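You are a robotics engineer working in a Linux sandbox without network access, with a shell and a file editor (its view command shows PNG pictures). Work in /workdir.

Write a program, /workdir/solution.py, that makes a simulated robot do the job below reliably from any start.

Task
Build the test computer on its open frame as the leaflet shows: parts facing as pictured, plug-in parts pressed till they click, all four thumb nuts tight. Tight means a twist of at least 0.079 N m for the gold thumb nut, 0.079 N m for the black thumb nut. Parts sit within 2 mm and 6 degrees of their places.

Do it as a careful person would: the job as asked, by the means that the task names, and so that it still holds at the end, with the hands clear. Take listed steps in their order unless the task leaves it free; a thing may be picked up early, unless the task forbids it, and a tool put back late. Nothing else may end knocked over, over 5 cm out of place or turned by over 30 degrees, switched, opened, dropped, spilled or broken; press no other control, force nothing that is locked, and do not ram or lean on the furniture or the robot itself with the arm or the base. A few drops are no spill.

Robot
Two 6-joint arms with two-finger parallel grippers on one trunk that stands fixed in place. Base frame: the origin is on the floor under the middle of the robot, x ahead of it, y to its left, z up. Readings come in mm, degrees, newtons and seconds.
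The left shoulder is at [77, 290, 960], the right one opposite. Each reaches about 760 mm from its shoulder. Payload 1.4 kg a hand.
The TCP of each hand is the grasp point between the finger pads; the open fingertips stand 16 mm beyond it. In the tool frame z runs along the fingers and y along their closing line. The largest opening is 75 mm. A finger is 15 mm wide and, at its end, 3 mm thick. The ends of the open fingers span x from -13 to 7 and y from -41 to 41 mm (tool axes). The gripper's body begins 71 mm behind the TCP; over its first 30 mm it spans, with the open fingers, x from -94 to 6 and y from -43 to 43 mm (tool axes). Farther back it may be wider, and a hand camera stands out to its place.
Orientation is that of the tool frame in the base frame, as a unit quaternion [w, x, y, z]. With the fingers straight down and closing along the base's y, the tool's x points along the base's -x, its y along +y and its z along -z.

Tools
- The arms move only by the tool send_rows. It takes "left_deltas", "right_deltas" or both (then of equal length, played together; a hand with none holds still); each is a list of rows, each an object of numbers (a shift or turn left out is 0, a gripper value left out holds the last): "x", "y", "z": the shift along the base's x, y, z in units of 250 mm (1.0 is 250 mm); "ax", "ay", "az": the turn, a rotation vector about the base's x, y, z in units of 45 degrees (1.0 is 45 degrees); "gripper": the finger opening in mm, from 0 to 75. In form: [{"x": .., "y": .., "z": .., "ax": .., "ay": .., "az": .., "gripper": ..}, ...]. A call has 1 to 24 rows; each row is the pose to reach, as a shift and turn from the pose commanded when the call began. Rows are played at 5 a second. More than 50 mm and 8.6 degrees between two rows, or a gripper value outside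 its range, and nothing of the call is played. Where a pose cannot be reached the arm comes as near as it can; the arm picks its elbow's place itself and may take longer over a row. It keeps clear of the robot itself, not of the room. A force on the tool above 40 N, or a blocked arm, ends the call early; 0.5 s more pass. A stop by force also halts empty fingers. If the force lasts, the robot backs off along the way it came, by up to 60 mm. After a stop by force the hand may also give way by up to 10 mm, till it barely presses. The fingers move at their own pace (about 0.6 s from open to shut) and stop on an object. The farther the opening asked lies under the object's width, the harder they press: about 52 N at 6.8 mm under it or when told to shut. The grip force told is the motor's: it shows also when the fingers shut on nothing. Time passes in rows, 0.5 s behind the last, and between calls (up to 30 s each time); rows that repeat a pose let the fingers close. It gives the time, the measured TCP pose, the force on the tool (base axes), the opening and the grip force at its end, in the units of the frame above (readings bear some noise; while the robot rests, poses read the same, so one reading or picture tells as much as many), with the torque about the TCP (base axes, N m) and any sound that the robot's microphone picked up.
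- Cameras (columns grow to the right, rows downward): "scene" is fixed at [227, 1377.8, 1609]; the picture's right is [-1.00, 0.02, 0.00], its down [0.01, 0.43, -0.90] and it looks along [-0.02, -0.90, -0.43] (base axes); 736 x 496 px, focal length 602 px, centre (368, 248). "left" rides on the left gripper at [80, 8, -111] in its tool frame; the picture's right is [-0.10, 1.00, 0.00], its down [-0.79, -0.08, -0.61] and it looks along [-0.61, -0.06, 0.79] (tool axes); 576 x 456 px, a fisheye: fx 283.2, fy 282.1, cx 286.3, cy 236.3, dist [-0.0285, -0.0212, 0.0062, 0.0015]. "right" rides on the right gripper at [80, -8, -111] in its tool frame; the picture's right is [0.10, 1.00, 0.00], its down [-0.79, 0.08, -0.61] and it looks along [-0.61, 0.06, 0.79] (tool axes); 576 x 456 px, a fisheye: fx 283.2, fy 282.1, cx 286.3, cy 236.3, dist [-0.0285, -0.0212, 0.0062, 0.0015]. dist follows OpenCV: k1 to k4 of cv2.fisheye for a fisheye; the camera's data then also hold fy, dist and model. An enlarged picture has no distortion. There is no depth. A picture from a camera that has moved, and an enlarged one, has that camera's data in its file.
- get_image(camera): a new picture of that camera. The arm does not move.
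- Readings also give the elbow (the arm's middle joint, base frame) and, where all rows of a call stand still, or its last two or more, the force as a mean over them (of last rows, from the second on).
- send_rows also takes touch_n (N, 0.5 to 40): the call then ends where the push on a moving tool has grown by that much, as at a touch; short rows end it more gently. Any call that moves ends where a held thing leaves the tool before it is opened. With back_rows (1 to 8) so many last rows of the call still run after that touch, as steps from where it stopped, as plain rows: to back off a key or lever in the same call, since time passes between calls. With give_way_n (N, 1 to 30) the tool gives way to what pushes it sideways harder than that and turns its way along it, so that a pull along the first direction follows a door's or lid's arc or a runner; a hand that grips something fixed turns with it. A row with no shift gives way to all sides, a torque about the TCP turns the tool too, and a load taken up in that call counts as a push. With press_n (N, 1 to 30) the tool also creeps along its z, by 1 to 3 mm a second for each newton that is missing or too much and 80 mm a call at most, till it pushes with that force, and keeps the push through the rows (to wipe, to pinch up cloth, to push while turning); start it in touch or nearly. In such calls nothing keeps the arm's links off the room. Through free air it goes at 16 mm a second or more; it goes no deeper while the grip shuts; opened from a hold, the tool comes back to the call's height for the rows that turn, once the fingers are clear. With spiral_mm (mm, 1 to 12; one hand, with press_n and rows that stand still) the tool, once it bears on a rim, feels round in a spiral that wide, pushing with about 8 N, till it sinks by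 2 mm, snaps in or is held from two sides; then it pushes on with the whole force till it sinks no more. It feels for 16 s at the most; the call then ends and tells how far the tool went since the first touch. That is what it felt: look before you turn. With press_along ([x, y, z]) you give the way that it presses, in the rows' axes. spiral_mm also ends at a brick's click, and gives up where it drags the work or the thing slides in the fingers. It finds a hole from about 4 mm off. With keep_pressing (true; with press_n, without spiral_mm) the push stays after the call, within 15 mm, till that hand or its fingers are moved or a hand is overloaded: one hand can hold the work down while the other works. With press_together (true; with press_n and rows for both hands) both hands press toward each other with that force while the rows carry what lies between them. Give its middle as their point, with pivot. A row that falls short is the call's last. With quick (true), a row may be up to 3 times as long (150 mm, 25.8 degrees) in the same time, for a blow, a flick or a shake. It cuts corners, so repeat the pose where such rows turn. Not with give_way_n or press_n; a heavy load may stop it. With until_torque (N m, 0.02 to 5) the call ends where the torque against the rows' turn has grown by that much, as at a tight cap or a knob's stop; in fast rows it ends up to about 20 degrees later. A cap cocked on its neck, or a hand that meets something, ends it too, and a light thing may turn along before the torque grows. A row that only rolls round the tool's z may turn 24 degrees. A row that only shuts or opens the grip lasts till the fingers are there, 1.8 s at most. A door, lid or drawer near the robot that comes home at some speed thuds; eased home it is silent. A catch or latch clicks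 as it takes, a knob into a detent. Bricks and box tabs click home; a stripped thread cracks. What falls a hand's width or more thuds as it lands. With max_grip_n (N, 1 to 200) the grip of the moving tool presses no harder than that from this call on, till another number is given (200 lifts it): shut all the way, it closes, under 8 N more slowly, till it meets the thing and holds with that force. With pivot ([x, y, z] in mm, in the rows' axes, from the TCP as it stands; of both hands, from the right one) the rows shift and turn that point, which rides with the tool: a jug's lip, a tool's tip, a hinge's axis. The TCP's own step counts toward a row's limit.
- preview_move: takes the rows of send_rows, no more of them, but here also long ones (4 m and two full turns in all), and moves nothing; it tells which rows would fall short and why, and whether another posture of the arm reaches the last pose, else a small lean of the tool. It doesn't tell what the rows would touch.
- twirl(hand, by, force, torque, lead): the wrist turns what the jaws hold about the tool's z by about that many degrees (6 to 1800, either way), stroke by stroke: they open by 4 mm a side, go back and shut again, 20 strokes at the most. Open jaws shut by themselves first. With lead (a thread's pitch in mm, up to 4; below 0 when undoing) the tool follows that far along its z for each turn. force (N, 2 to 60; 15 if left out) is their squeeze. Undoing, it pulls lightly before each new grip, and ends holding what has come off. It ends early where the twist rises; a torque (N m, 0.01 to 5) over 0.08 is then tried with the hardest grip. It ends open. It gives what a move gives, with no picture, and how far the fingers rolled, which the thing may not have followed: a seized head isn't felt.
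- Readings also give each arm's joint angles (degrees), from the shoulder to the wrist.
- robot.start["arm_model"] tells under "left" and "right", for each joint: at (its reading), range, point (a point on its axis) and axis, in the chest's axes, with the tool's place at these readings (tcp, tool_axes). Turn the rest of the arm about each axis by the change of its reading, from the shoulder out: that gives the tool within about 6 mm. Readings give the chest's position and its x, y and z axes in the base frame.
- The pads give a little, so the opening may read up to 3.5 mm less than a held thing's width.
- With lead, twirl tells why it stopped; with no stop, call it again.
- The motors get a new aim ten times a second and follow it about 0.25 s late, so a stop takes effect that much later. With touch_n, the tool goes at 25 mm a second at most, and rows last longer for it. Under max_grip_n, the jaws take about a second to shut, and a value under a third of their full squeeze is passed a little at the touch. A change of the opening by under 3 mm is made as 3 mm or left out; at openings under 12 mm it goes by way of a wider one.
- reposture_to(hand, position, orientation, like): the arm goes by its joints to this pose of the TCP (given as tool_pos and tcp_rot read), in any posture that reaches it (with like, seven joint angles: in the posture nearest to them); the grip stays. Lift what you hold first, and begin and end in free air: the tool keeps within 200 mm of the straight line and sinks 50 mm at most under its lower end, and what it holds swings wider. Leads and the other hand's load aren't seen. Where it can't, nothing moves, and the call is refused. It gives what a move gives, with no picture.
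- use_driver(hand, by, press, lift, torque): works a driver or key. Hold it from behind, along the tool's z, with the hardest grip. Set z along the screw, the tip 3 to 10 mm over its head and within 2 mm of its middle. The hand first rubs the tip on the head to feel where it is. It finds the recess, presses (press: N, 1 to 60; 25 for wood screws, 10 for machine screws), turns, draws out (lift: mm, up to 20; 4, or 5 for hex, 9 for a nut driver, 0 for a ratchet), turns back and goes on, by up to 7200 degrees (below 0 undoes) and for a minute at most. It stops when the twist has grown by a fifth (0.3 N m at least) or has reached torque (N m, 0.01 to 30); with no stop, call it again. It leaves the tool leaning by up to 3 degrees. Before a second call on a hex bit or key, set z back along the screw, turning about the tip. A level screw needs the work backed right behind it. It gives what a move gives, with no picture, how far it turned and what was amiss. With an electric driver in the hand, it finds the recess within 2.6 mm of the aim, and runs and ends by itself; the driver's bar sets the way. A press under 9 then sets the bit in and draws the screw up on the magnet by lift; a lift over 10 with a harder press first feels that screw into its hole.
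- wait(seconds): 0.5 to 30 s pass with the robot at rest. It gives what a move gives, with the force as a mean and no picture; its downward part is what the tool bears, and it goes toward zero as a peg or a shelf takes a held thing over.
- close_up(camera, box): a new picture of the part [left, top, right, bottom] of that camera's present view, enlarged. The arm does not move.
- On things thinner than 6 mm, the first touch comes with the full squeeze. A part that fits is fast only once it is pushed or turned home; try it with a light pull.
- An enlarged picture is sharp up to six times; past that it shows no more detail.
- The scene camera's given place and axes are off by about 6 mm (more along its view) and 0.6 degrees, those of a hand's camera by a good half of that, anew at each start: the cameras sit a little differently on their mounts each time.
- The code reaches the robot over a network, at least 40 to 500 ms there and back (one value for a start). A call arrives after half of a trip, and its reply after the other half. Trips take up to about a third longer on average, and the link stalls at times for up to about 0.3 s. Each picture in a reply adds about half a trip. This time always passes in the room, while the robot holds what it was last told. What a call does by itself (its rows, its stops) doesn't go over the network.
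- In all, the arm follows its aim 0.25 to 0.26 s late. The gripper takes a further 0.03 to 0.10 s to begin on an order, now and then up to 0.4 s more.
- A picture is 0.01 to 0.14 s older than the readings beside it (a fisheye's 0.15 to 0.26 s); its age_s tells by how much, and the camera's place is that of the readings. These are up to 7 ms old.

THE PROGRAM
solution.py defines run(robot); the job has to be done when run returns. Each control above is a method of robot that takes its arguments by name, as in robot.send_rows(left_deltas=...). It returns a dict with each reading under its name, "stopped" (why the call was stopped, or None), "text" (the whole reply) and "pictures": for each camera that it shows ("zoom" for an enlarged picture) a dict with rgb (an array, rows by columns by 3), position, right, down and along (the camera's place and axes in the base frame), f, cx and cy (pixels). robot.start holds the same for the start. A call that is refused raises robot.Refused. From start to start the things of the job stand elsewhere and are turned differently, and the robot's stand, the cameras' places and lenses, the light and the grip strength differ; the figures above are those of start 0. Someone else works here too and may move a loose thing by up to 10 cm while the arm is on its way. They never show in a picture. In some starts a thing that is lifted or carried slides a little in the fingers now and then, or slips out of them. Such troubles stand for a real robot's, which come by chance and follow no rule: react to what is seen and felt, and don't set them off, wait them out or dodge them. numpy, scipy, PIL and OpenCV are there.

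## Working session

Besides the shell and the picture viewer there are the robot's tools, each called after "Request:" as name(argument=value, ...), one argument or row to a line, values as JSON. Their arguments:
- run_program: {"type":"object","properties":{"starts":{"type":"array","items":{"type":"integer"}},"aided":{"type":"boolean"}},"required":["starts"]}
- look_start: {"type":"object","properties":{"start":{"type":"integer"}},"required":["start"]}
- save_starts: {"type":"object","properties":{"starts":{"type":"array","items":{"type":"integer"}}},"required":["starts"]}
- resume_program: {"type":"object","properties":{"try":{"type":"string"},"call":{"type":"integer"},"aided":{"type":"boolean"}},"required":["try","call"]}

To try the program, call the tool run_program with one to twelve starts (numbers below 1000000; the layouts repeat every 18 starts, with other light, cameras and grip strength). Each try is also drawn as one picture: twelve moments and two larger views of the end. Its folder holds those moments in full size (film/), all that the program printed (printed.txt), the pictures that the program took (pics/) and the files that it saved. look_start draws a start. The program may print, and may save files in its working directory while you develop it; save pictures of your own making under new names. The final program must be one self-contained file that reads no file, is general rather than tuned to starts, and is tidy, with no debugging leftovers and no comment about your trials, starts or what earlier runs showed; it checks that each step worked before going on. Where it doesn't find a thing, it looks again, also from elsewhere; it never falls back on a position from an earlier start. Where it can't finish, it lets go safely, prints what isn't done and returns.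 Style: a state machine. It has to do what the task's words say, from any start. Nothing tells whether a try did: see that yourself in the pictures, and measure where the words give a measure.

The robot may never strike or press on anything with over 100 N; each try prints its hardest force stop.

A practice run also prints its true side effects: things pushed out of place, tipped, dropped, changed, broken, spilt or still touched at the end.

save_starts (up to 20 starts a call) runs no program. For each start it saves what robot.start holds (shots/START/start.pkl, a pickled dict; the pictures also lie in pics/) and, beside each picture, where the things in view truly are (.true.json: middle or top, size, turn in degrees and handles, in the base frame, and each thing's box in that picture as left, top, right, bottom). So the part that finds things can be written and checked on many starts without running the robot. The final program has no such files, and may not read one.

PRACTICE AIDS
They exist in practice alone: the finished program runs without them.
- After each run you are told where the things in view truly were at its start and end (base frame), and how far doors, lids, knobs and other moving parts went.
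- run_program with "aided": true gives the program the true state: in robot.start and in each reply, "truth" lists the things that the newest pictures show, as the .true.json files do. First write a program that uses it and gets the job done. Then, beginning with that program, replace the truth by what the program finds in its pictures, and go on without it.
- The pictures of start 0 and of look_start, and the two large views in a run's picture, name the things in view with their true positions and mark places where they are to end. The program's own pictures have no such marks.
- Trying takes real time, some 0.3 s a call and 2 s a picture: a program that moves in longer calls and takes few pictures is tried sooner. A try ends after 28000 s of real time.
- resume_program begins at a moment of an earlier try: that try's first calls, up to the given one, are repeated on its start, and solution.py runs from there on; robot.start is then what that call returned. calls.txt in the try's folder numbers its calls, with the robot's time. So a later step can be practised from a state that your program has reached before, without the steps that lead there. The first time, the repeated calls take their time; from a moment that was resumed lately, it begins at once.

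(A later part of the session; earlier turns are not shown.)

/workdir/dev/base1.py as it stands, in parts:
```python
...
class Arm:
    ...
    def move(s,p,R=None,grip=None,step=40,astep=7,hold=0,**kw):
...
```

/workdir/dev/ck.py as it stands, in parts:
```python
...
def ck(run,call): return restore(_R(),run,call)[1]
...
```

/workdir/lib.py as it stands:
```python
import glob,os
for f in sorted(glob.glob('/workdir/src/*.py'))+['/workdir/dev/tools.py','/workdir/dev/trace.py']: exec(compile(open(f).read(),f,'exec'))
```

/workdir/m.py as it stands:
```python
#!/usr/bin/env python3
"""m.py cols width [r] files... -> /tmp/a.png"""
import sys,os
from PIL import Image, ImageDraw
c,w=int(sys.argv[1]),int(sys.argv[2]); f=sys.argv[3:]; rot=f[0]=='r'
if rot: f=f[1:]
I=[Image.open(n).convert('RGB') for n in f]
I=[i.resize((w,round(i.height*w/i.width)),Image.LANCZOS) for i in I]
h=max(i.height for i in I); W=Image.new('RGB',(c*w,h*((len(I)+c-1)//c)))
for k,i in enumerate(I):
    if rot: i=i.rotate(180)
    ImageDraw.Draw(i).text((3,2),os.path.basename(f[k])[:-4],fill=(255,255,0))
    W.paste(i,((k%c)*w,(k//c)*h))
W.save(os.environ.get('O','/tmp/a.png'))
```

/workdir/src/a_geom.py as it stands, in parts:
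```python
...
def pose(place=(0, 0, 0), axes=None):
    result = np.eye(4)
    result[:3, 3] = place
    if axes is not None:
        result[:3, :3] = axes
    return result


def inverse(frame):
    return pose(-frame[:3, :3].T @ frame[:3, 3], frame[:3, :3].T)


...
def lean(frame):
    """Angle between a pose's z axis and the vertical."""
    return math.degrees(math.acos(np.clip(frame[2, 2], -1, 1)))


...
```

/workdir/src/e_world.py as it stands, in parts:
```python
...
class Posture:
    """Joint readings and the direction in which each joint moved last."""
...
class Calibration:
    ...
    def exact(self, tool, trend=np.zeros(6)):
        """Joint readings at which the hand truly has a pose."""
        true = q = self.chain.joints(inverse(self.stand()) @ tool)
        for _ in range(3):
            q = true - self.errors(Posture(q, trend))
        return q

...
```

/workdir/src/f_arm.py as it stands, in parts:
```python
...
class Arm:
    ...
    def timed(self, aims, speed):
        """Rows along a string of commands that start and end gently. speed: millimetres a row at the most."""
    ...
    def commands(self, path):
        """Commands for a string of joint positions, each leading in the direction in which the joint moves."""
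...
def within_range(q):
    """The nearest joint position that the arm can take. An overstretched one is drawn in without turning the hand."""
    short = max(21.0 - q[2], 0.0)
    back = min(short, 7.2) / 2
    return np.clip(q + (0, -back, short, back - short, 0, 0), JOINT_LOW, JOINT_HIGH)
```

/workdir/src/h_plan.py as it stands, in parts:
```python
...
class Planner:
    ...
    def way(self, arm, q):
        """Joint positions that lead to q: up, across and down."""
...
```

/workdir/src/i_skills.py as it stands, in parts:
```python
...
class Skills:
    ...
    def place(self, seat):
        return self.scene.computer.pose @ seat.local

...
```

Request:
run_program(
  starts=[26,51],
)

```text
start 26: the program ran to its end; ended at 2306 s after 1001 calls; force stops 0; side effects: none; picture: runs/052_start26/film.png
truly, at the start (base frame, mm): open test frame middle [586.0, -5.0, 756.0], turned -90.0 degrees; bare mainboard middle [615.0, 245.0, 776.0], turned -90.0 degrees; desktop processor middle [465.0, 305.0, 758.0], turned -90.0 degrees; contact frame middle [465.0, 210.0, 759.0], turned -90.0 degrees; gold thumb nut middle [420.0, 29.0, 747.0], turned -152.0 degrees; black thumb nut middle [435.0, -71.0, 747.0], turned 46.0 degrees; purple memory module middle [449.0, -260.0, 760.0], turned -90.0 degrees; purple memory module middle [490.0, -260.0, 760.0], turned -90.0 degrees; chipset heat sink middle [396.0, -382.0, 749.0], turned 22.0 degrees; start button module middle [425.0, -13.0, 748.0], turned -114.0 degrees; plug-in power module middle [470.0, -377.0, 763.0], turned -90.0 degrees; tower cooler middle [451.0, -472.0, 767.0], turned -77.0 degrees; cooler fan middle [552.0, -230.0, 784.0], turned -90.0 degrees; slim graphics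 card middle [615.0, -380.0, 783.0], turned -90.0 degrees; test drive middle [595.0, -323.0, 794.0], turned -90.0 degrees
truly, at the end (base frame, mm): open test frame middle [486.0, 3.0, 756.0], turned -89.0 degrees; bare mainboard middle [486.0, 23.0, 777.0], turned -89.0 degrees; contact frame middle [502.0, 11.0, 772.0], turned -88.0 degrees; gold thumb nut middle [405.0, 99.0, 770.0], turned 164.0 degrees; black thumb nut middle [501.0, 53.0, 783.0], turned 161.0 degrees; purple memory module middle [442.0, 22.0, 781.0], turned -89.0 degrees; gold thumb nut middle [409.0, -57.0, 770.0], turned -177.0 degrees; black thumb nut middle [503.0, -31.0, 783.0], turned -98.0 degrees; purple memory module middle [423.0, 21.0, 781.0], turned -89.0 degrees; chipset heat sink middle [471.0, 75.0, 774.0], turned 2.0 degrees; start button module middle [426.0, -97.0, 762.0], turned 92.0 degrees; plug-in power module middle [483.0, -53.0, 784.0], turned -89.0 degrees; tower cooler middle [486.0, 10.0, 824.0], turned -88.0 degrees; cooler fan middle [475.0, -472.0, 780.0], turned 135.0 degrees; slim graphics card middle [499.0, 107.0, 804.0], turned -89.0 degrees; test drive middle [523.0, -97.0, 803.0], turned -88.0 degrees
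 -0.  -0. ] @[491.5 100.7 780.2]
278 meas frame         ok  q0.57 s0.52 c0.63 n232 su1.8 tw[-0.4  0.4 -0.3  0.1  0.1  0.1] @[478.8   5.3 739.9]
279 meas card          ok  q0.70 s0.74 c0.65 n405 su1.4 tw[-0.3 -0.  -0.3 -0.  -0.1 -0. ] @[491.3 101.  773.6]
280 meas frame         ok  q0.57 s0.58 c0.57 n106 su1.1 tw[-0.   0.2 -0.  -0.1 -0.  -0. ] @[479.4   4.9 740.3]
281 meas card          ok  q0.57 s0.54 c0.60 n709 su0.7 tw[ 0.4 -0.3  0.3  0.   0.1 -0. ] @[491.7 100.7 773.9]
hover [-1.33 -0.33] 10.36 10.94 [-0.05 -0.22  0.18 -0.3   0.26 -0.27]
hover [-0.53  0.43] 10.68 10.88 [-0.02 -0.2   0.15 -0.08  0.08 -0.24]
lower [ 0.14 -0.92] [5.41 5.63] [-1.  -0.5 -1.7] 
lower [ 1.1 -1. ] [1.73 1.75] [0.  0.  1.4] 
bear 6.0 [-0.31 -0.62] [0.1  0.13] [ 0.4 -0.5  2.9] 
bear 12.0 [-3.25 -2.31] [-3.32 -2.27] [-0.2  0.6  8.4] 
bear 14.27 [-4.34 -2.28] [-4.94 -3.35] [-0.6  0.3 11. ] 
== checkpoint 980 check card t=2260 real=3316
282 meas frame         ok  q0.57 s0.56 c0.59 n242 su1.3 tw[-0.9 -0.5  0.2 -0.   0.2 -0. ] @[478.2   4.4 740.5]
283 meas card          ok  q0.52 s0.57 c0.48 n613 su2.4 tw[-0.5  4.2 -2.6 -7.  -1.4 -0.1] @[493.3 100.8 764.9]
284 meas frame         ok  q0.58 s0.61 c0.56 n132 su1.6 tw[ 0.2  0.6 -0.1 -0.  -0.   0. ] @[479.5   5.5 740.2]
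285 meas card          ok  q0.54 s0.59 c0.50 n633 su2.5 tw[ 0.2 -0.3  0.7  0.   0.2 -0. ] @[493.1 100.7 765.7]
inspect [ 0.09 -0.59] 1.39 3.07
== checkpoint 983 press card t=2261 real=3324
286 meas frame         ok  q0.60 s0.65 c0.56 n177 su1.4 tw[-0.2  0.4  0.6  0.1 -0.1 -0.1] @[479.3   5.5 740.8]
287 meas card          ok  q0.54 s0.60 c0.48 n570 su2.2 tw[ 0.2 -0.7 -0.4  0.   0.   0.1] @[493.2 100.2 765.2]
press [ -0.01  -1.99 -13.86] [-0.8  -2.3   0.21] [-0.55  0.38 -0.03] [ 1.5  1.4 13.2] 
press [ -0.01  -2.99 -20.79] [-1.27 -2.69 -1.08] [-0.63  0.45 -0.03] [-2.4  3.5 19. ] 
press [ -0.01  -3.85 -26.72] [-2.24 -2.87 -3.16] [-0.55  0.69 -0.12] [ 0.1  3.2 26.3] 
   #996 send_rows ['heard: snap'] None []
press [ -0.02  -4.42 -30.68] [-3.41 -3.43 -6.05] [-0.71  1.   -0.12] [ 2.   2.3 30.4] heard: snap
== checkpoint 998 check card t=2298 real=3381
288 meas frame         ok  q0.57 s0.61 c0.53 n170 su2.3 tw[-1.  -1.   0.9 -0.  -0.  -0.2] @[478.3   4.  741.2]
289 meas card          ok  q0.54 s0.59 c0.50 n603 su1.5 tw[ 0.  -1.  -0.1  0.6 -0.3  0.3] @[492.9 100.7 763.2]
inspect [ 0.21 -0.6 ] -0.23 0.19
== checkpoint 1000 accept card t=2299 real=3384
== checkpoint 1000 finish card t=2299 real=3384
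END calls 1001 t 2305.5 real 3388

start 51: the program ran to its end; ended at 2946 s after 1171 calls; force stops 1, the hardest at 40 N; side effects: none; picture: runs/052_start51/film.png
truly, at the start (base frame, mm): open test frame middle [565.0, 42.0, 756.0], turned -83.0 degrees; bare mainboard middle [565.0, 295.0, 776.0], turned -90.0 degrees; desktop processor middle [415.0, 355.0, 758.0], turned -90.0 degrees; contact frame middle [415.0, 260.0, 759.0], turned -90.0 degrees; gold thumb nut middle [390.0, 88.0, 747.0], turned 122.0 degrees; black thumb nut middle [410.0, 138.0, 747.0], turned 46.0 degrees; purple memory module middle [399.0, -210.0, 760.0], turned -90.0 degrees; gold thumb nut middle [350.0, 191.0, 747.0], turned 159.0 degrees; black thumb nut middle [555.0, -111.0, 747.0], turned -166.0 degrees; purple memory module middle [440.0, -210.0, 760.0], turned -90.0 degrees; chipset heat sink middle [406.0, 24.0, 749.0], turned 64.0 degrees; start button module middle [680.0, -193.0, 748.0], turned 33.0 degrees; plug-in power module middle [420.0, -327.0, 763.0], turned -90.0 degrees; tower cooler middle [599.0, -180.0, 797.0], turned -90.0 degrees; cooler fan middle [791.0, -180.0, 752.0], turned -145.0 degrees; slim graphics card middle [565.0, -330.0, 783.0], turned -90.0 degrees
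truly, at the end (base frame, mm): open test frame middle [416.0, 45.0, 756.0], turned -84.0 degrees; bare mainboard middle [414.0, 65.0, 777.0], turned -84.0 degrees; contact frame middle [431.0, 55.0, 772.0], turned -84.0 degrees; gold thumb nut middle [345.0, -21.0, 770.0], turned -92.0 degrees; black thumb nut middle [427.0, 96.0, 783.0], turned -53.0 degrees; purple memory module middle [351.0, 58.0, 781.0], turned -84.0 degrees; gold thumb nut middle [328.0, 134.0, 770.0], turned -83.0 degrees; black thumb nut middle [436.0, 13.0, 783.0], turned -82.0 degrees; purple memory module middle [360.0, -29.0, 782.0], turned 119.0 degrees; chipset heat sink middle [395.0, 116.0, 774.0], turned 96.0 degrees; start button module middle [671.0, -110.0, 748.0], turned 32.0 degrees; plug-in power module middle [418.0, -11.0, 784.0], turned -84.0 degrees; tower cooler middle [416.0, 53.0, 824.0], turned -84.0 degrees; cooler fan middle [774.0, -183.0, 752.0], turned -145.0 degrees; slim graphics card middle [421.0, 150.0, 804.0], turned -84.0 degrees; test drive middle [462.0, -52.0, 803.0], turned -84.0 degrees
su0.9 tw[ 0.9 -0.3 -0.7 -0.2  0.3  0. ] @[431.7 144.4 789.2]
359 meas frame         ok  q0.55 s0.54 c0.57 n286 su1.5 tw[-0.5  0.5  0.1  0.1 -0.   0. ] @[426.3  45.4 740.6]
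360 meas card          ok  q0.65 s0.70 c0.59 n328 su0.9 tw[-0.2  0.1  0.2  0.1 -0.2  0. ] @[431.1 141.4 776.5]
361 meas frame         ok  q0.59 s0.60 c0.59 n99 su1.1 tw[-0.   0.3 -0.  -0.  -0.  -0.1] @[426.7  45.1 740.5]
362 meas card          ok  q0.53 s0.50 c0.56 n662 su1.0 tw[ 0.7 -0.5 -0.5 -0.2  0.1  0. ] @[431.9 140.8 775.9]
hover [-0.8 -0.6] 12.15 12.18 [-0.12  0.04  0.06 -0.3  -0.02 -0.19]
lower [-0.02  1.14] [8.71 8.73] [ 0.5 -0.4 -1. ] 
bear 4.0 [-1.23  0.29] [1.02 1.84] [ 0.2 -0.5 -1.8] 
lower [0.5 0.4] [1.52 1.83] [-0.8  1.6 -0.9] 
bear 6.0 [-1.34  0.47] [0.33 0.57] [-0.1 -0.2  3.1] 
bear 12.0 [-1.97 -1.51] [-0.93 -0.34] [-1.8 -0.2  8.6] 
bear 17.21 [-4.66 -3.16] [-4.5  -2.86] [ 0.6  0.8 14.7] 
== checkpoint 1151 check card t=2899 real=4303
363 meas frame         ok  q0.49 s0.52 c0.46 n256 su1.5 tw[-1.   0.7  0.1  0.1  0.1  0.1] @[425.6  45.6 740.6]
364 meas card          ok  q0.50 s0.56 c0.45 n615 su2.3 tw[-1.7  3.6 -1.9 -5.9 -2.9 -0.1] @[432.6 141.6 765.9]
365 meas frame         ok  q0.56 s0.53 c0.59 n122 su1.9 tw[ 0.5  0.6  0.4 -0.  -0.   0. ] @[427.2  45.4 740.9]
366 meas card          ok  q0.55 s0.55 c0.54 n636 su1.3 tw[ 0.2 -0.2  0.2 -0.   0.2  0. ] @[432.6 141.6 766.3]
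inspect [-0.   -0.36] 0.64 3.96
== checkpoint 1154 press card t=2901 real=4310
367 meas frame         ok  q0.58 s0.61 c0.55 n170 su1.0 tw[ 0.1  0.8  0.2  0.1 -0.   0. ] @[426.8  45.8 740.8]
368 meas card          ok  q0.53 s0.59 c0.47 n588 su1.6 tw[ 0.1 -0.2 -0.5 -0.2  0.   0.2] @[432.7 141.5 765.8]
press [  0.15  -1.95 -13.86] [-0.98 -0.82  1.81] [0.5  0.25 0.26] [-1.3  1.7 14.2] 
press [  0.23  -2.92 -20.79] [-1.47 -1.01  1.44] [0.42 0.16 0.35] [-1.4  4.5 20.1] 
press [  0.3   -3.76 -26.74] [-2.26 -0.92  0.91] [0.49 0.25 0.28] [-3.1  4.7 26. ] 
   #1166 send_rows ['heard: snap'] None []
press [  0.34  -4.31 -30.7 ] [-2.54 -0.69 -0.3 ] [0.41 0.32 0.27] [-1.   4.4 30.2] heard: snap
== checkpoint 1168 check card t=2938 real=4368
369 meas frame         ok  q0.57 s0.58 c0.57 n168 su1.5 tw[-1.  -0.8  0.3 -0.1  0.1 -0.2] @[425.7  44.1 740.8]
370 meas card          ok  q0.52 s0.57 c0.47 n595 su1.5 tw[-0.2 -0.6  0.4  0.1 -0.5  0.5] @[432.7 141.5 764.3]
inspect [ 0.18 -0.74] 0.09 0.88
== checkpoint 1170 accept card t=2940 real=4372
== checkpoint 1170 finish card t=2940 real=4372
END calls 1171 t 2946.3 real 4376
```

```bash
cd /workdir && for r in 052_start26 052_start51; do echo "#### $r"; grep -E "^Trouble|GIVING|^coax|Not |^XD|^dragged|^inspect|heard: (pop|thud)|checkpoint.*(accept) " runs/$r/printed.txt | cut -c1-150 | sed 's/== checkpoint//; s/ real=.*//' ; done
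```

```text
#### 052_start26
Trouble in 'pick': the button is not between the fingers
inspect [ 0.09 -0.17] 0.46 0.88
 212 accept mainboard t=384
inspect [-0.11  0.33] 0.08 0.08
 260 accept gold nut t=523
coax gold nut drag left -30.83 0.0 [-34.79  14.44   0.  ] [704.99 135.01 740.02]
dragged [-34.79  14.44   0.  ] [-35.35  13.13  -0.33] [ 0.8 -1.4  3. ]
inspect [-0.08 -0.05] 0.42 0.42
 364 accept gold nut t=820
inspect [-0.24  0.2 ] -0.49 0.36
 387 accept processor t=866
inspect [0.44 0.11] -0.45 2.49
Trouble in 'check': the contact frame does not sit right
inspect [0.69 0.42] -0.4 0.16
 433 accept contact frame t=953
inspect [-0.05 -0.19] 0.59 0.74
 513 accept heat sink t=1130
inspect [-0.07  0.03] -0.08 -0.08
 589 accept black nut t=1347
coax black nut drag left -23.69 0.0 [-24.15  27.19   0.  ] [704.97  75.01 740.02]
dragged [-24.15  27.19   0.  ] [-26.2   25.    -0.55] [ 2.8 -2.   3.8]
coax black nut drag left -36.07 0.0 [-29.61  34.04   0.  ] [674.96 105.13 740.02]
dragged [-29.61  34.04   0.  ] [-28.87  31.72  -0.64] [ 0.9 -2.5  3.8]
inspect [-0.18  0.06] -0.13 -0.13
 664 accept black nut t=1555
inspect [-0.35 -0.62] 1.02 1.3
 698 accept power module t=1625
inspect [ 0.13 -1.03] 0.48 1.12
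 730 accept memory t=1690
inspect [-0.23 -0.82] 0.48 0.8
 760 accept memory t=1745
inspect [ 0.29 -0.29] 0.85 0.93
inspect [0.32 0.48] 0.01 0.13
 813 accept cooler t=1872
Trouble in 'deliver': the fan is caught on its way down
Trouble in 'deliver': the fan is caught on its way down
Trouble in 'deliver': the fan is caught on its way down
Trouble in 'deliver': the fan is caught on its way down
Trouble in 'deliver': the fan is caught on its way down
!!!! GIVING UP fan
inspect [ 0.03 -0.06] 0.06 0.14
 921 accept button t=2118
inspect [-0.09  0.06] 0.66 0.71
 953 accept drive t=2185
inspect [ 0.09 -0.59] 1.39 3.07
inspect [ 0.21 -0.6 ] -0.23 0.19
 1000 accept card t=2299
#### 052_start51
Trouble in 'pick': the left arm was stopped: stopped in row 10 (left hand): the held thing left the tool; the commanded pose is now the measured one
inspect [ 0.09 -0.15] -0.12 0.81
 237 accept mainboard t=489
inspect [ 0.06 -0.18] -0.14 -0.14
 290 accept gold nut t=655
inspect [ 0.11 -0.11] 0.47 0.47
 336 accept gold nut t=796
Trouble in 'pick': the left arm was stopped: stopped in row 10 (left hand): the held thing left the tool; the commanded pose is now the measured one
inspect [-0.16 -0.21] -0.56 -0.3
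 387 accept processor t=902
inspect [-0.55  0.53] 0.03 0.52
 409 accept contact frame t=952
inspect [ 0.02 -0.14] 2.23 2.34
inspect [ 0.05 -0.18] 0.55 0.66
 471 accept heat sink t=1091
inspect [0.11 0.43] -1.46 -1.46
 519 accept black nut t=1234
Trouble in 'deliver': the black nut does not catch its thread
inspect [-0.07 -0.22] -0.04 -0.04
 630 accept black nut t=1563
inspect [-0.33 -0.11] 1.13 1.35
 665 accept power module t=1641
Trouble in 'deliver': the memory is caught on its way down
Trouble in 'deliver': the memory is not seen in the fingers
Trouble in 'hand_over': the left hand does not see the memory in the other one
Trouble in 'deliver': the memory is caught on its way down
Trouble in 'hand_over': the left hand does not see the memory in the other one
!!!! GIVING UP memory
Trouble in 'hand_over': the left hand does not see the memory in the other one
Trouble in 'deliver': the memory is caught on its way down
Trouble in 'hand_over': the left hand does not see the memory in the other one
Trouble in 'check': the memory does not sit right
inspect [-1.13 -0.4 ] 2.59 3.11
inspect [ 0.88 -0.64] -0.79 -0.18
 857 accept memory t=2150
inspect [-0.19  0.32] 1.17 1.53
inspect [-0.12 -0.16] 0.2 0.33
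 897 accept cooler t=2266
XD variant (55, 90, 0, 15, 6) fan at [ 802. -178.  752.] dist 752 ok
XD trouble the right arm was stopped: stopped in row 6 (right hand): the arm was blocked (hand on something outside); the commanded pose is now the me
XD variant (55, 90, 20, 6, 4) fan at [ 806. -178.  750.] dist 756 ok
XD touch [-0.3  0.2 -1.4] [-0.2 -0.3  2.3]
XD tips moved [-14.9  -3.1  -0.6] [ 2.4 -0.6  3.5]
XD RESULT moved [-14.3  -3.9   0.1] turn [ 0.  0. -0.] asked [-14.8  -2.4   0. ]
XD variant (45, 90, 24, 8, 5) fan at [ 792. -181.  750.] dist 742 ok
XD touch [-1.7 -0.1 -1.7] [-1.9  0.6  4.5]
XD tips moved [-14.3  -2.8  -0.6] [3.1 0.7 4.2]
XD RESULT moved [-8.5 -1.9 -0. ] turn [ 0. -0. -0.] asked [-14.8  -2.4   0. ]
XD variant (55, 60, 0, 15, 6) fan at [ 786. -182.  750.] dist 736 ok
XD trouble the right arm was stopped: stopped in row 6 (right hand): the arm was blocked (hand on something outside); the commanded pose is now the me
XD variant (55, 90, 20, 6, 7) fan at [ 787. -183.  750.] dist 736 None
XD variant (55, 90, 0, 15, 11) fan at [ 787. -183.  750.] dist 736 ok
XD trouble the right arm was stopped: stopped in row 6 (right hand): the arm was blocked (hand on something outside); the commanded pose is now the me
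XD variant (45, 90, 0, 15, 6) fan at [ 786. -182.  750.] dist 736 ok
XD trouble the right arm was stopped: stopped in row 11 (right hand): the arm was blocked; the commanded pose is now the measured one
XD variant (45, 60, 0, 15, 6) fan at [ 786. -182.  750.] dist 736 None
XD variant (45, 0, 0, 15, 6) fan at [ 786. -182.  750.] dist 736 None
XD variant (55, 90, 0, -8, 5) fan at [ 786. -182.  750.] dist 736 None
XD variant (45, 0, 0, 15, 11) fan at [ 786. -182.  750.] dist 736 None
coax fan drag right -17.25 0.0 [-21.3  -37.81   0.  ] [ 765.   -220.    750.31]
Trouble in 'drag': the right arm was stopped: stopped in row 11 (right hand): the arm was blocked (hand on something outside); the commanded pose is n
coax fan drag right -18.2 0.0 [-20.02 -42.32   0.  ] [ 765.   -225.    750.57]
Trouble in 'drag': the right arm was stopped: stopped in row 6 (right hand): the arm was blocked (hand on something outside); the commanded pose is no
coax fan drag right -18.36 0.0 [-20.61 -41.59   0.  ] [ 765.   -225.    751.35]
Trouble in 'drag': the right arm was stopped: stopped in row 6 (right hand): the arm was blocked (hand on something outside); the commanded pose is no
coax fan drag right -18.47 0.0 [-20.75 -42.38   0.  ] [ 765.   -225.    751.71]
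Trouble in 'drag': the right arm was stopped: stopped in row 6 (right hand): the arm was blocked (hand on something outside); the commanded pose is no
coax fan drag right -17.91 0.0 [-21.09 -37.74   0.  ] [ 765.   -220.    751.88]
Trouble in 'drag': the right arm was stopped: stopped in row 6 (right hand): the arm was blocked (hand on something outside); the commanded pose is no
!!!! GIVING UP fan
coax button drag right -43.28 0.0 [-24.42  77.38   0.  ] [ 669.96 -110.    760.62]
dragged [-24.42  77.38   0.  ] [-35.18  84.3   -1.48] [-0.4 -0.8  2. ]
Trouble in 'make_room': the button cannot be got hold of
Trouble in 'make_room': the button cannot be got hold of
Trouble in 'make_room': the button cannot be got hold of
Trouble in 'make_room': the button cannot be got hold of
Trouble in 'make_room': the button cannot be got hold of
!!!! GIVING UP button
Trouble in 'pick': the right arm was stopped: stopped in row 22 (right hand): the arm was blocked; the commanded pose is now the measured one
Trouble in 'search': the right arm was stopped: stopped in row 15 (right hand): the arm was blocked; the commanded pose is now the measured one
inspect [-0.16  0.19] 0.29 0.35
 1125 accept drive t=2826
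inspect [-0.   -0.36] 0.64 3.96
inspect [ 0.18 -0.74] 0.09 0.88
 1170 accept card t=2940
```

```bash
cd /workdir && awk '/accept cooler/,/GIVING UP fan/' runs/052_start26/printed.txt | cut -c1-150 | head -70; cat p.sh
```

```text
== checkpoint 813 accept cooler t=1872 real=2700
choose fan pick right 10.35 38.4 [-0.01  0.26 -0.97] [ 545.64 -226.98  784.3 ]
== checkpoint 813 pick fan t=1872 real=2701
221 meas fan           ok  q0.84 s0.78 c0.91 n400 su0.9 tw[ 0.1 -0.2 -0.6  0.1 -0.4  0. ] @[ 545.7 -227.2  783.7]
222 meas fan           ok  q0.80 s0.81 c0.80 n380 su1.1 tw[-0.  -0.  -0.9 -0.  -0.1 -0.1] @[ 545.7 -227.   783.4]
close_on miss [-2.23 -1.11 -2.8 ]
close_on miss [-0.32  0.17 -0.29]
gripped 23.9 25.0
choose fan deliver right 3.2 38.4 [-0.01  0.26 -0.97] [461.12  12.23 838.15]
== checkpoint 823 deliver fan t=1897 real=2721
223 meas frame         ok  q0.67 s0.59 c0.75 n212 su2.0 tw[-0.   0.6 -1.2 -0.1  0.1  0.3] @[478.8   5.4 739. ]
224 meas fan           ok  q0.76 s0.75 c0.78 n374 su0.5 tw[ 0.  -0.1 -0.4  0.3  0.1 -0. ] @[465.4  18.  916.5]
225 meas frame         ok  q0.66 s0.59 c0.74 n212 su2.5 tw[ 0.  -0.3 -1.1 -0.1  0.  -0. ] @[479.    4.5 739.1]
226 meas fan           ok  q0.77 s0.74 c0.79 n383 su0.2 tw[-0.   0.  -0.1 -0.  -0.  -0. ] @[465.6  18.  916.4]
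hover [7.36 8.1 ] 75.21 81.71 [-0.08  4.78  3.42 -2.63  0.22 -0.36]
Trouble in 'deliver': the fan is caught on its way down
== checkpoint 828 recover fan t=1909 real=2747
choose fan deliver right 3.44 38.4 [-0.01  0.26 -0.97] [461.27  12.35 838.15]
== checkpoint 829 deliver fan t=1911 real=2751
227 meas frame         ok  q0.66 s0.58 c0.74 n210 su1.6 tw[-0.2  0.5  0.3  0.1  0.   0. ] @[478.7   5.6 740.6]
228 meas fan           ok  q0.77 s0.76 c0.79 n377 su0.7 tw[ 0.  -0.1 -0.  -0.3 -0.  -0. ] @[468.3  18.9 916.5]
229 meas frame         ok  q0.66 s0.58 c0.76 n204 su1.4 tw[ 0.1 -0.2 -0.5 -0.1  0.  -0. ] @[479.1   4.7 739.7]
230 meas fan           ok  q0.79 s0.77 c0.81 n382 su0.9 tw[ 0.  -0.2 -0.1 -0.3 -0.  -0. ] @[468.6  18.9 916.4]
hover [10.85  9.2 ] 74.99 82.19 [-0.05  5.25  2.52 -1.38  0.09 -0.31]
Trouble in 'deliver': the fan is caught on its way down
== checkpoint 833 recover fan t=1920 real=2776
choose fan deliver right 0.57 38.4 [ 0.18 -0.18 -0.97] [ 470. -470.  780.]
== checkpoint 834 deliver fan t=1922 real=2780
== checkpoint 834 put_down fan t=1922 real=2780
231 meas fan           ok  q0.82 s0.87 c0.78 n370 su1.9 tw[-0.2  0.2 -0.3  0.4  0.4 -0. ] @[ 469.2 -470.9  801.5]
choose fan pick right 9.85 38.4 [ 0.18 -0.18 -0.97] [ 470.8 -470.8  780. ]
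== checkpoint 842 pick fan t=1942 real=2809
232 meas fan           ok  q0.83 s0.89 c0.78 n402 su0.5 tw[-0.5 -0.3 -0.7  0.3 -0.   0.1] @[ 470.3 -471.1  779.3]
233 meas fan           ok  q0.82 s0.89 c0.75 n427 su0.4 tw[-0.2 -0.2 -0.3 -0.1  0.1  0. ] @[ 470.5 -471.2  779.5]
close_on miss [-0.46 -0.03 -0.68]
gripped 23.9 25.0
choose fan deliver right 3.49 38.4 [-0.01  0.26 -0.97] [461.29  12.41 838.16]
== checkpoint 850 deliver fan t=1955 real=2822
234 meas frame         ok  q0.68 s0.61 c0.75 n213 su1.3 tw[-0.5  0.8 -0.9  0.   0.1  0.1] @[478.5   5.8 739.3]
235 meas fan           ok  q0.77 s0.75 c0.79 n377 su0.4 tw[ 0.   0.1 -0.4 -0.2 -0.1  0.1] @[464.8  20.2 916.4]
236 meas frame         ok  q0.67 s0.60 c0.74 n204 su3.4 tw[ 0.7 -0.9 -1.1 -0.2 -0.  -0.1] @[479.7   4.1 739.1]
237 meas fan           ok  q0.76 s0.75 c0.77 n382 su0.3 tw[ 0.   0.1 -0.1 -0.1 -0.  -0. ] @[465.3  19.9 916.5]
hover [7.2  9.96] 75.17 82.21 [-0.13  5.15  2.66 -1.89  0.35 -0.42]
Trouble in 'deliver': the fan is caught on its way down
== checkpoint 855 recover fan t=1969 real=2851
choose fan deliver right 3.5 38.4 [-0.01  0.26 -0.97] [461.31  12.5  838.14]
== checkpoint 856 deliver fan t=1971 real=2855
238 meas frame         ok  q0.65 s0.58 c0.73 n204 su2.5 tw[-0.5  0.8  0.4  0.1  0.   0.1] @[478.5   6.  740.7]
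239 meas fan           ok  q0.77 s0.75 c0.79 n380 su1.3 tw[ 0.  -0.1 -0.2 -0.5 -0.  -0. ] @[467.6  19.5 916.5]
240 meas frame         ok  q0.65 s0.58 c0.74 n207 su1.0 tw[-0.1  0.1 -0.5 -0.   0.   0. ] @[478.9   5.3 739.8]
241 meas fan           ok  q0.77 s0.77 c0.78 n386 su0.8 tw[ 0.  -0.1 -0.1 -0.2 -0.  -0. ] @[467.9  19.  916.5]
hover [10.12  8.86] 75.31 82.2 [-0.13  5.1   2.89 -1.75  0.05 -0.55]
Trouble in 'deliver': the fan is caught on its way down
== checkpoint 860 recover fan t=1980 real=2879
choose fan deliver right 0.58 38.4 [ 0.19 -0.19 -0.96] [ 470. -470.  780.]
== checkpoint 861 deliver fan t=1981 real=2883
== checkpoint 861 put_down fan t=1981 real=2883
242 meas fan           ok  q0.84 s0.88 c0.79 n372 su1.2 tw[-0.1  0.  -0.3  0.2  0.2 -0. ] @[ 470.3 -470.4  802.2]
choose fan pick right 9.88 38.4 [ 0.18 -0.18 -0.97] [ 470.96 -470.43  780.  ]
== checkpoint 869 pick fan t=2002 real=2910
243 meas fan           ok  q0.84 s0.89 c0.78 n406 su0.3 tw[-0.4 -0.1 -0.5  0.2 -0.1  0.1] @[ 470.5 -470.5  779.5]
244 meas fan           ok  q0.82 s0.89 c0.75 n411 su0.9 tw[-0.4 -0.3 -0.5  0.1  0.1 -0. ] @[ 470.4 -470.8  779.3]
close_on miss [ 0.81 -1.62  0.75]
close_on miss [-1.15  0.67 -0.79]
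gripped 23.9 25.0
choose fan deliver right 3.47 38.4 [-0.01  0.26 -0.96] [461.27  12.58 838.14]
== checkpoint 878 deliver fan t=2018 real=2925
245 meas frame         ok  q0.65 s0.58 c0.74 n209 su0.8 tw[-0.4 -0.1 -1.  -0.1  0.1  0. ] @[478.5   5.  739.3]
246 meas fan           ok  q0.78 s0.78 c0.78 n400 su0.7 tw[-0.2 -0.2 -0.5 -0.1 -0.1  0.2] @[465.9  21.  916.9]
247 meas frame         ok  q0.67 s0.59 c0.76 n202 su2.2 tw[ 0.7 -0.2 -0.7 -0.1 -0.1 -0. ] @[479.7   4.9 739.5]
#!/bin/bash
# p.sh NNN [from-line] : printed log without good measurements
for d in runs/$1*; do echo "#### $d"; grep -v " meas .* ok \|^ \[" $d/printed.txt | tail -n +${2:-1} | cut -c1-${W:-140}; done
```

```bash
cd /workdir && ./m.py 3 520 runs/052_start26/m222.jpg runs/052_start26/m224.jpg runs/052_start26/m223.jpg; cat > /tmp/t.py <<'EOF'
exec(open('/workdir/lib.py').read()); exec(open('/workdir/dev/ck.py').read())
job=ck('052_start26',823); K=job.skills; arm=job.move.arm; th=job.thing; seat=job.goal
seat.local=inverse(job.scene.computer.pose)@job.move.place
tool=K.place(seat)@pose((-seat.lee,0,seat.rim+16))@inverse(th.local)
q=within_range(arm.calibration.exact(tool)); path=K.planner.way(arm,q)
print('seat',K.place(seat)[:3,3].round(1))
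for p in path[-22:]:
    T=arm.calibration.tool(Posture(p,np.zeros(6)))@th.local; print(p.round(1),T[:3,3].round(1),round(lean(T),1))
rows=arm.timed(arm.commands(path),30.)
print(len(rows))
for p in rows[-16:]:
    T=arm.calibration.tool(Posture(p,np.zeros(6)))@th.local; print(p.round(1),T[:3,3].round(1),round(lean(T),1))
EOF
cat dev/ck.py | head -12; python3 /tmp/t.py
```

```text
# offline checkpoint loading: exec(open('dev/ck.py').read()); job=ck('037',171)
import glob,sys,pickle
exec(''.join(open(f).read() for f in sorted(glob.glob('/workdir/src/*.py'))))
exec(open('/workdir/dev/trace.py').read()); exec(open('/workdir/dev/harness.py').read()); TR['dir']='/tmp'
class _R: start={}; Refused=type('Refused',(Exception,),{})
def ck(run,call): return restore(_R(),run,call)[1]
exec(open('/workdir/dev/tools.py').read())
import json
def loadpic(run,name):
    d=json.load(open('/workdir/runs/%s/pics/%s.json'%(run,name))); d['rgb']=np.array(Image.open('/workdir/runs/%s/pics/%s.png'%(run,name)).convert('RGB')); return d
def pics(run): return sorted((os.path.basename(f)[:-5] for f in glob.glob('/workdir/runs/%s/pics/*.json'%run) if 'true' not in f),key=lambda n:int(n.split('_')[0]))
seat [461.1  12.2 838.2]
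[  3.1  59.5  21.   88.   74.4 -84.4] [ 585.5 -224.9  903. ] 9.5
[  3.1  58.7  21.   88.   74.4 -84.4] [ 586.1 -224.9  909.4] 10.2
[  3.1  58.1  21.   88.   74.4 -84.4] [ 586.6 -224.9  915.6] 10.9
[  3.1  57.4  21.   88.   74.4 -84.4] [ 587.  -224.8  921.7] 11.6
[  3.1  56.7  21.   88.   74.4 -84.4] [ 587.4 -224.8  927.7] 12.3
[  3.1  56.   21.   88.   74.4 -84.4] [ 587.7 -224.8  933.6] 12.9
[  3.   55.4  21.   88.   74.4 -84.4] [ 587.9 -224.8  939.5] 13.6
[  3.   54.8  21.   88.   74.4 -84.4] [ 588.1 -224.8  945.3] 14.2
[  3.   54.1  21.   88.   74.4 -84.4] [ 588.1 -224.8  951. ] 14.8
[ 33.4  52.9  21.   88.   76.3 -54.5] [475.9  25.6 956.8] 8.5
[ 33.4  53.6  21.   88.   76.3 -54.5] [475.9  25.6 951.2] 7.9
[ 33.4  54.2  21.   88.   76.3 -54.5] [475.8  25.5 945.6] 7.3
[ 33.4  54.8  21.   88.   76.3 -54.5] [475.6  25.5 939.9] 6.6
[ 33.4  55.7  21.   88.   76.3 -54.5] [475.4  25.3 932.7] 5.8
[ 33.4  56.5  21.   88.   76.3 -54.5] [475.1  25.1 925.2] 5.0
[ 33.4  55.1  25.6  88.   76.3 -54.5] [463.6  17.5 915.4] 1.9
[ 33.5  52.8  31.7  86.2  76.3 -54.4] [455.3  12.  907.1] 0.3
[ 33.5  51.3  36.1  83.2  76.3 -54.4] [455.3  12.  900.1] 0.3
[ 33.5  50.3  39.6  80.7  76.3 -54.4] [455.3  12.  893.2] 0.3
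[ 33.5  49.6  42.6  78.4  76.3 -54.4] [455.3  12.  886.2] 0.3
[ 33.5  49.   45.3  76.3  76.3 -54.4] [455.3  12.  879.2] 0.3
[ 33.5  48.5  47.7  74.4  76.3 -54.4] [455.3  12.  872.2] 0.3
32
[ 20.9  52.4  20.2  88.3  75.5 -66.7] [538.1 -70.1 966.9] 12.4
[ 24.2  52.3  20.2  88.3  75.7 -63.4] [523.8 -43.7 967.4] 11.7
[ 27.5  52.2  20.2  88.3  75.9 -60.2] [508.  -18.1 968. ] 11.1
[ 30.8  52.   20.2  88.3  76.2 -57. ] [490.9   6.6 968.6] 10.4
[ 33.5  52.5  20.2  88.3  76.3 -54.3] [475.6  26.5 963.9] 9.3
[ 33.5  56.   20.3  88.4  76.3 -54.3] [475.   26.1 932.7] 5.8
[ 33.6  55.7  22.7  88.4  76.3 -54.2] [468.6  21.8 923.6] 3.6
[ 33.6  53.8  26.3  88.1  76.3 -54.2] [461.2  17.  922.8] 2.3
[ 33.6  52.5  29.9  86.6  76.3 -54.2] [458.5  15.2 918.3] 1.6
[ 33.6  51.2  33.4  84.6  76.3 -54.2] [457.1  14.3 913.1] 1.3
[ 33.6  50.1  37.   82.2  76.3 -54.2] [457.1  14.3 907. ] 1.3
[ 33.6  49.1  40.5  79.6  76.3 -54.2] [457.2  14.4 899.7] 1.3
[ 33.6  48.2  44.1  76.9  76.3 -54.2] [457.4  14.5 891. ] 1.3
[ 33.6  47.8  46.5  75.   76.3 -54.2] [457.5  14.6 884.4] 1.3
[ 33.6  47.6  47.6  74.   76.3 -54.2] [457.5  14.6 881. ] 1.3
[ 33.6  47.6  47.6  74.   76.3 -54.2] [457.5  14.6 881. ] 1.3
```

View /tmp/a.png

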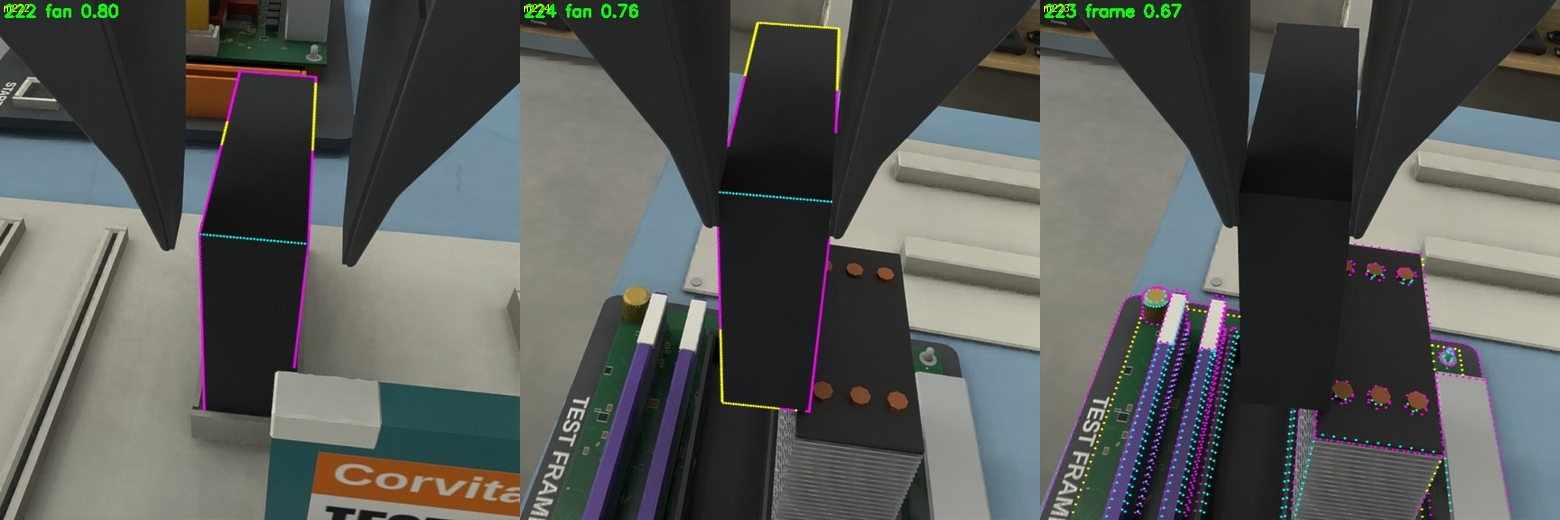

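```bash
cd /workdir && awk '/accept power/,/accept memory/' runs/052_start51/printed.txt | cut -c1-140 | head -75
```

```text
== checkpoint 665 accept power module t=1641 real=2374
choose memory pick right 2.58 20.4 [ 0.03 -0.01 -1.  ] [ 450.84 -209.69  743.74]
== checkpoint 665 pick memory t=1641 real=2375
182 meas memory        ok  q0.54 s0.38 c0.78 n306 su1.5 tw[ 1.2 -1.3 -0.7 -0.2 -0.2  0.5] @[ 452.1 -211.1  743. ]
183 meas memory        ok  q0.53 s0.61 c0.46 n227 su1.5 tw[ 0.8  0.6 -0.5 -0.1 -0.4  0. ] @[ 452.1 -209.5  743.1]
close_on miss [-0.37  1.21 -1.03]
close_on miss [ 0.26  0.06 -0.07]
gripped 6.1 7.0
choose memory deliver right 1.44 20.4 [-0.  0. -1.] [380.85  59.79 763.65]
== checkpoint 675 deliver memory t=1669 real=2399
witness [  2.01  21.94  88.21  73.12  63.25 -85.36]
184 meas frame         ok  q0.62 s0.61 c0.62 n308 su2.5 tw[-1.6 -3.1 -0.8 -0.4  0.4 -0.4] @[424.9  41.6 739.4]
185 meas memory*       ok  q0.33 s0.33 c0.34 n210 su1.8 tw[ 1.6 -8.2 -0.9 -3.6  0.8 -1. ] @[415.7  65.9 837.1]
186 meas frame         ok  q0.55 s0.62 c0.48 n344 su0.6 tw[ 0.5 -0.6  0.3 -0.1 -0.1 -0. ] @[427.1  44.1 740.5]
187 meas memory        BAD q0.12 s0.11 c0.13 n417 su1.0 tw[ 0.2 -1.9  2.1 -0.   0.1 -0.1] @[415.9  64.  839.1]
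188 meas frame         ok  q0.64 s0.61 c0.67 n328 su1.0 tw[-0.5 -0.1 -0.4 -0.   0.2 -0. ] @[426.   44.6 739.8]
189 meas memory*       ok  q0.35 s0.32 c0.38 n225 su1.4 tw[ 1.3 -6.1 -2.5 -5.8 -0.2 -1. ] @[416.3  64.1 831.6]
190 meas frame         ok  q0.54 s0.62 c0.47 n347 su0.8 tw[-0.  -0.2 -0.3  0.   0.  -0. ] @[426.5  44.6 739.9]
191 meas memory        BAD q0.11 s0.08 c0.14 n388 su1.0 tw[-0.2 -1.   1.9  0.6  0.1  0.1] @[416.1  63.2 833.4]
hover [36.11  1.12] 61.24 74.89 [-0.62  5.13  3.49 -0.26 -6.87  1.61]
Trouble in 'deliver': the memory is caught on its way down
== checkpoint 682 recover memory t=1685 real=2449
choose memory deliver right 2.17 16.4 [ 0.01  0.17 -0.99] [380.76  59.69 763.66]
== checkpoint 684 deliver memory t=1693 real=2465
witness [   3.37   31.4    80.5    77.7    63.66 -100.37]
192 meas frame         ok  q0.60 s0.63 c0.57 n312 su1.0 tw[ 0.7  0.9  0.5  0.2 -0.2  0. ] @[427.4  45.6 740.6]
193 meas memory        BAD q0.25 s0.25 c0.26 n235 su1.3 tw[ 0.  -0.9  0.5 -0.5  0.  -0.1] @[386.2  69.7 809.6]
194 meas frame         ok  q0.50 s0.58 c0.42 n351 su0.9 tw[-0.1 -0.5 -0.4 -0.  -0.  -0. ] @[426.5  44.1 739.7]
195 meas memory        BAD q0.18 s0.19 c0.17 n398 su1.5 tw[-0.2  2.  -2.3 -1.2 -0.2 -0.2] @[386.1  72.2 806.8]
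196 meas frame         ok  q0.59 s0.62 c0.57 n306 su0.6 tw[-0.  -0.1  0.2 -0.  -0.   0. ] @[426.6  44.4 740.3]
197 meas memory        BAD q0.27 s0.29 c0.25 n236 su2.1 tw[-0.1 -1.3  1.  -0.6  0.4 -0.2] @[386.   69.1 809.9]
Trouble in 'deliver': the memory is not seen in the fingers
== checkpoint 690 recover memory t=1706 real=2505
choose memory hand_over left 40.32 23.0 [ 0.18 -0.46 -0.87] [471.99  45.69 925.01]
== checkpoint 693 hand_over memory t=1718 real=2527
198 meas memory        ok  q0.34 s0.32 c0.35 n201 su2.0 tw[-0.   0.6 -0.5 -0.6  0.5  0.2] @[470.3  47.6 923.6]
199 meas memory        BAD q0.18 s0.21 c0.15 n92 su0.2 tw[ 0.  -0.1  0.2  0.2 -0.   0. ] @[470.4  47.4 923.9]
Trouble in 'hand_over': the left hand does not see the memory in the other one
== checkpoint 699 recover memory t=1738 real=2554
choose memory deliver right 3.63 20.4 [ 0.02  0.18 -0.98] [380.72  59.52 763.62]
== checkpoint 702 deliver memory t=1745 real=2562
witness [ 13.72  -9.95 128.91  43.53  75.68 -26.43]
200 meas frame         ok  q0.62 s0.66 c0.59 n380 su3.3 tw[-3.9 -2.8 -0.7 -0.6  0.6  0.1] @[422.4  41.4 739.5]
201 meas memory*       ok  q0.33 s0.31 c0.34 n307 su1.4 tw[ 0.8 -6.2 -0.2 -5.5  0.1 -0.6] @[437.4  76.1 820.5]
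202 meas frame         ok  q0.55 s0.57 c0.52 n335 su0.9 tw[-0.4  0.5 -0.5  0.   0.1 -0.1] @[425.9  45.  739.6]
203 meas memory        BAD q0.13 s0.05 c0.30 n478 su1.1 tw[-0.1 -1.5  1.2  0.9  0.1  0.2] @[437.4  74.9 821.6]
204 meas frame         ok  q0.62 s0.64 c0.60 n375 su1.1 tw[-0.7 -0.1 -0.3 -0.1  0.   0.1] @[425.7  44.3 739.9]
205 meas memory*       ok  q0.34 s0.35 c0.34 n311 su1.3 tw[ 1.1 -0.4 -4.3 -4.6 -2.  -0.5] @[439.4  78.6 815.7]
206 meas frame         ok  q0.55 s0.56 c0.54 n337 su0.5 tw[ 0.1  0.   0.   0.   0.  -0. ] @[426.4  44.5 740.2]
207 meas memory        BAD q0.11 s0.03 c0.33 n493 su0.2 tw[ 0.  -0.1 -0.1 -0.1 -0.   0.1] @[439.4  78.5 815.6]
hover [61.93 12.85] 49.25 55.33 [ 0.61  2.97  2.65  6.47 -5.81  3.93]
Trouble in 'deliver': the memory is caught on its way down
== checkpoint 711 recover memory t=1767 real=2618
choose memory hand_over left 40.45 23.0 [ 0.15 -0.61 -0.78] [465.66  -7.04 923.25]
== checkpoint 713 hand_over memory t=1775 real=2638
208 meas memory*       ok  q0.36 s0.42 c0.32 n225 su1.4 tw[ 3.6  0.8 -5.7 -1.2  1.3 -1.6] @[468.   -5.2 918.8]
209 meas memory        BAD q0.09 s0.10 c0.09 n288 su1.5 tw[-2.1  0.4 -2.5  0.1  0.4  0. ] @[465.7  -4.8 916.2]
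Trouble in 'hand_over': the left hand does not see the memory in the other one
== checkpoint 719 recover memory t=1792 real=2661
!!!! GIVING UP memory
choose memory hand_over left 40.4 23.0 [ 0.15 -0.61 -0.78] [465.66  -7.04 923.25]
== checkpoint 721 hand_over memory t=1795 real=2667
210 meas memory*       ok  q0.42 s0.47 c0.38 n230 su2.2 tw[ 4.3 -1.4 -9.3 -5.   1.5 -2.7] @[468.9  -8.2 916.4]
211 meas memory        BAD q0.12 s0.16 c0.09 n318 su1.5 tw[-1.3  1.2 -3.   0.2  0.3 -0.1] @[467.5  -7.  913.4]
Trouble in 'hand_over': the left hand does not see the memory in the other one
== checkpoint 727 recover memory t=1810 real=2688
choose memory deliver right 4.7 20.4 [-0.02  0.47 -0.88] [361.63  57.5  763.69]
== checkpoint 729 deliver memory t=1814 real=2692
witness [  12.29   38.74   75.35   78.25   64.26 -107.02]
212 meas frame         ok  q0.59 s0.63 c0.55 n343 su1.3 tw[ 1.2  0.5 -0.2  0.1 -0.2 -0. ] @[427.6  45.  740. ]
213 meas memory        ok  q0.35 s0.38 c0.33 n222 su1.9 tw[ 0.1 -0.4  0.2 -0.1  0.1  0.3] @[374.2  65.4 805. ]
214 meas frame         ok  q0.46 s0.61 c0.34 n366 su0.5 tw[-0.3 -0.   0.3 -0.1  0.   0. ] @[426.2  44.5 740.5]
215 meas memory        BAD q0.12 s0.07 c0.21 n428 su0.9 tw[ 0.1 -0.8  0.  -1.2 -0.1 -0.1] @[374.2  64.3 805. ]
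216 meas frame*        ok  q0.57 s0.63 c0.51 n327 su1.2 tw[ 1.9 -1.4 -0.6 -0.   0.1 -0.3] @[428.3  43.2 739.5]
217 meas memory        ok  q0.34 s0.41 c0.29 n223 su0.5 tw[-0.1  0.2 -0.   0.1  0.1  0.1] @[374.6  75.4 795.1]
```

```bash
cd /workdir && ./m.py 3 520 runs/052_start51/m{183,185,187,198,201,213}.jpg
```

```text
(no output)
```

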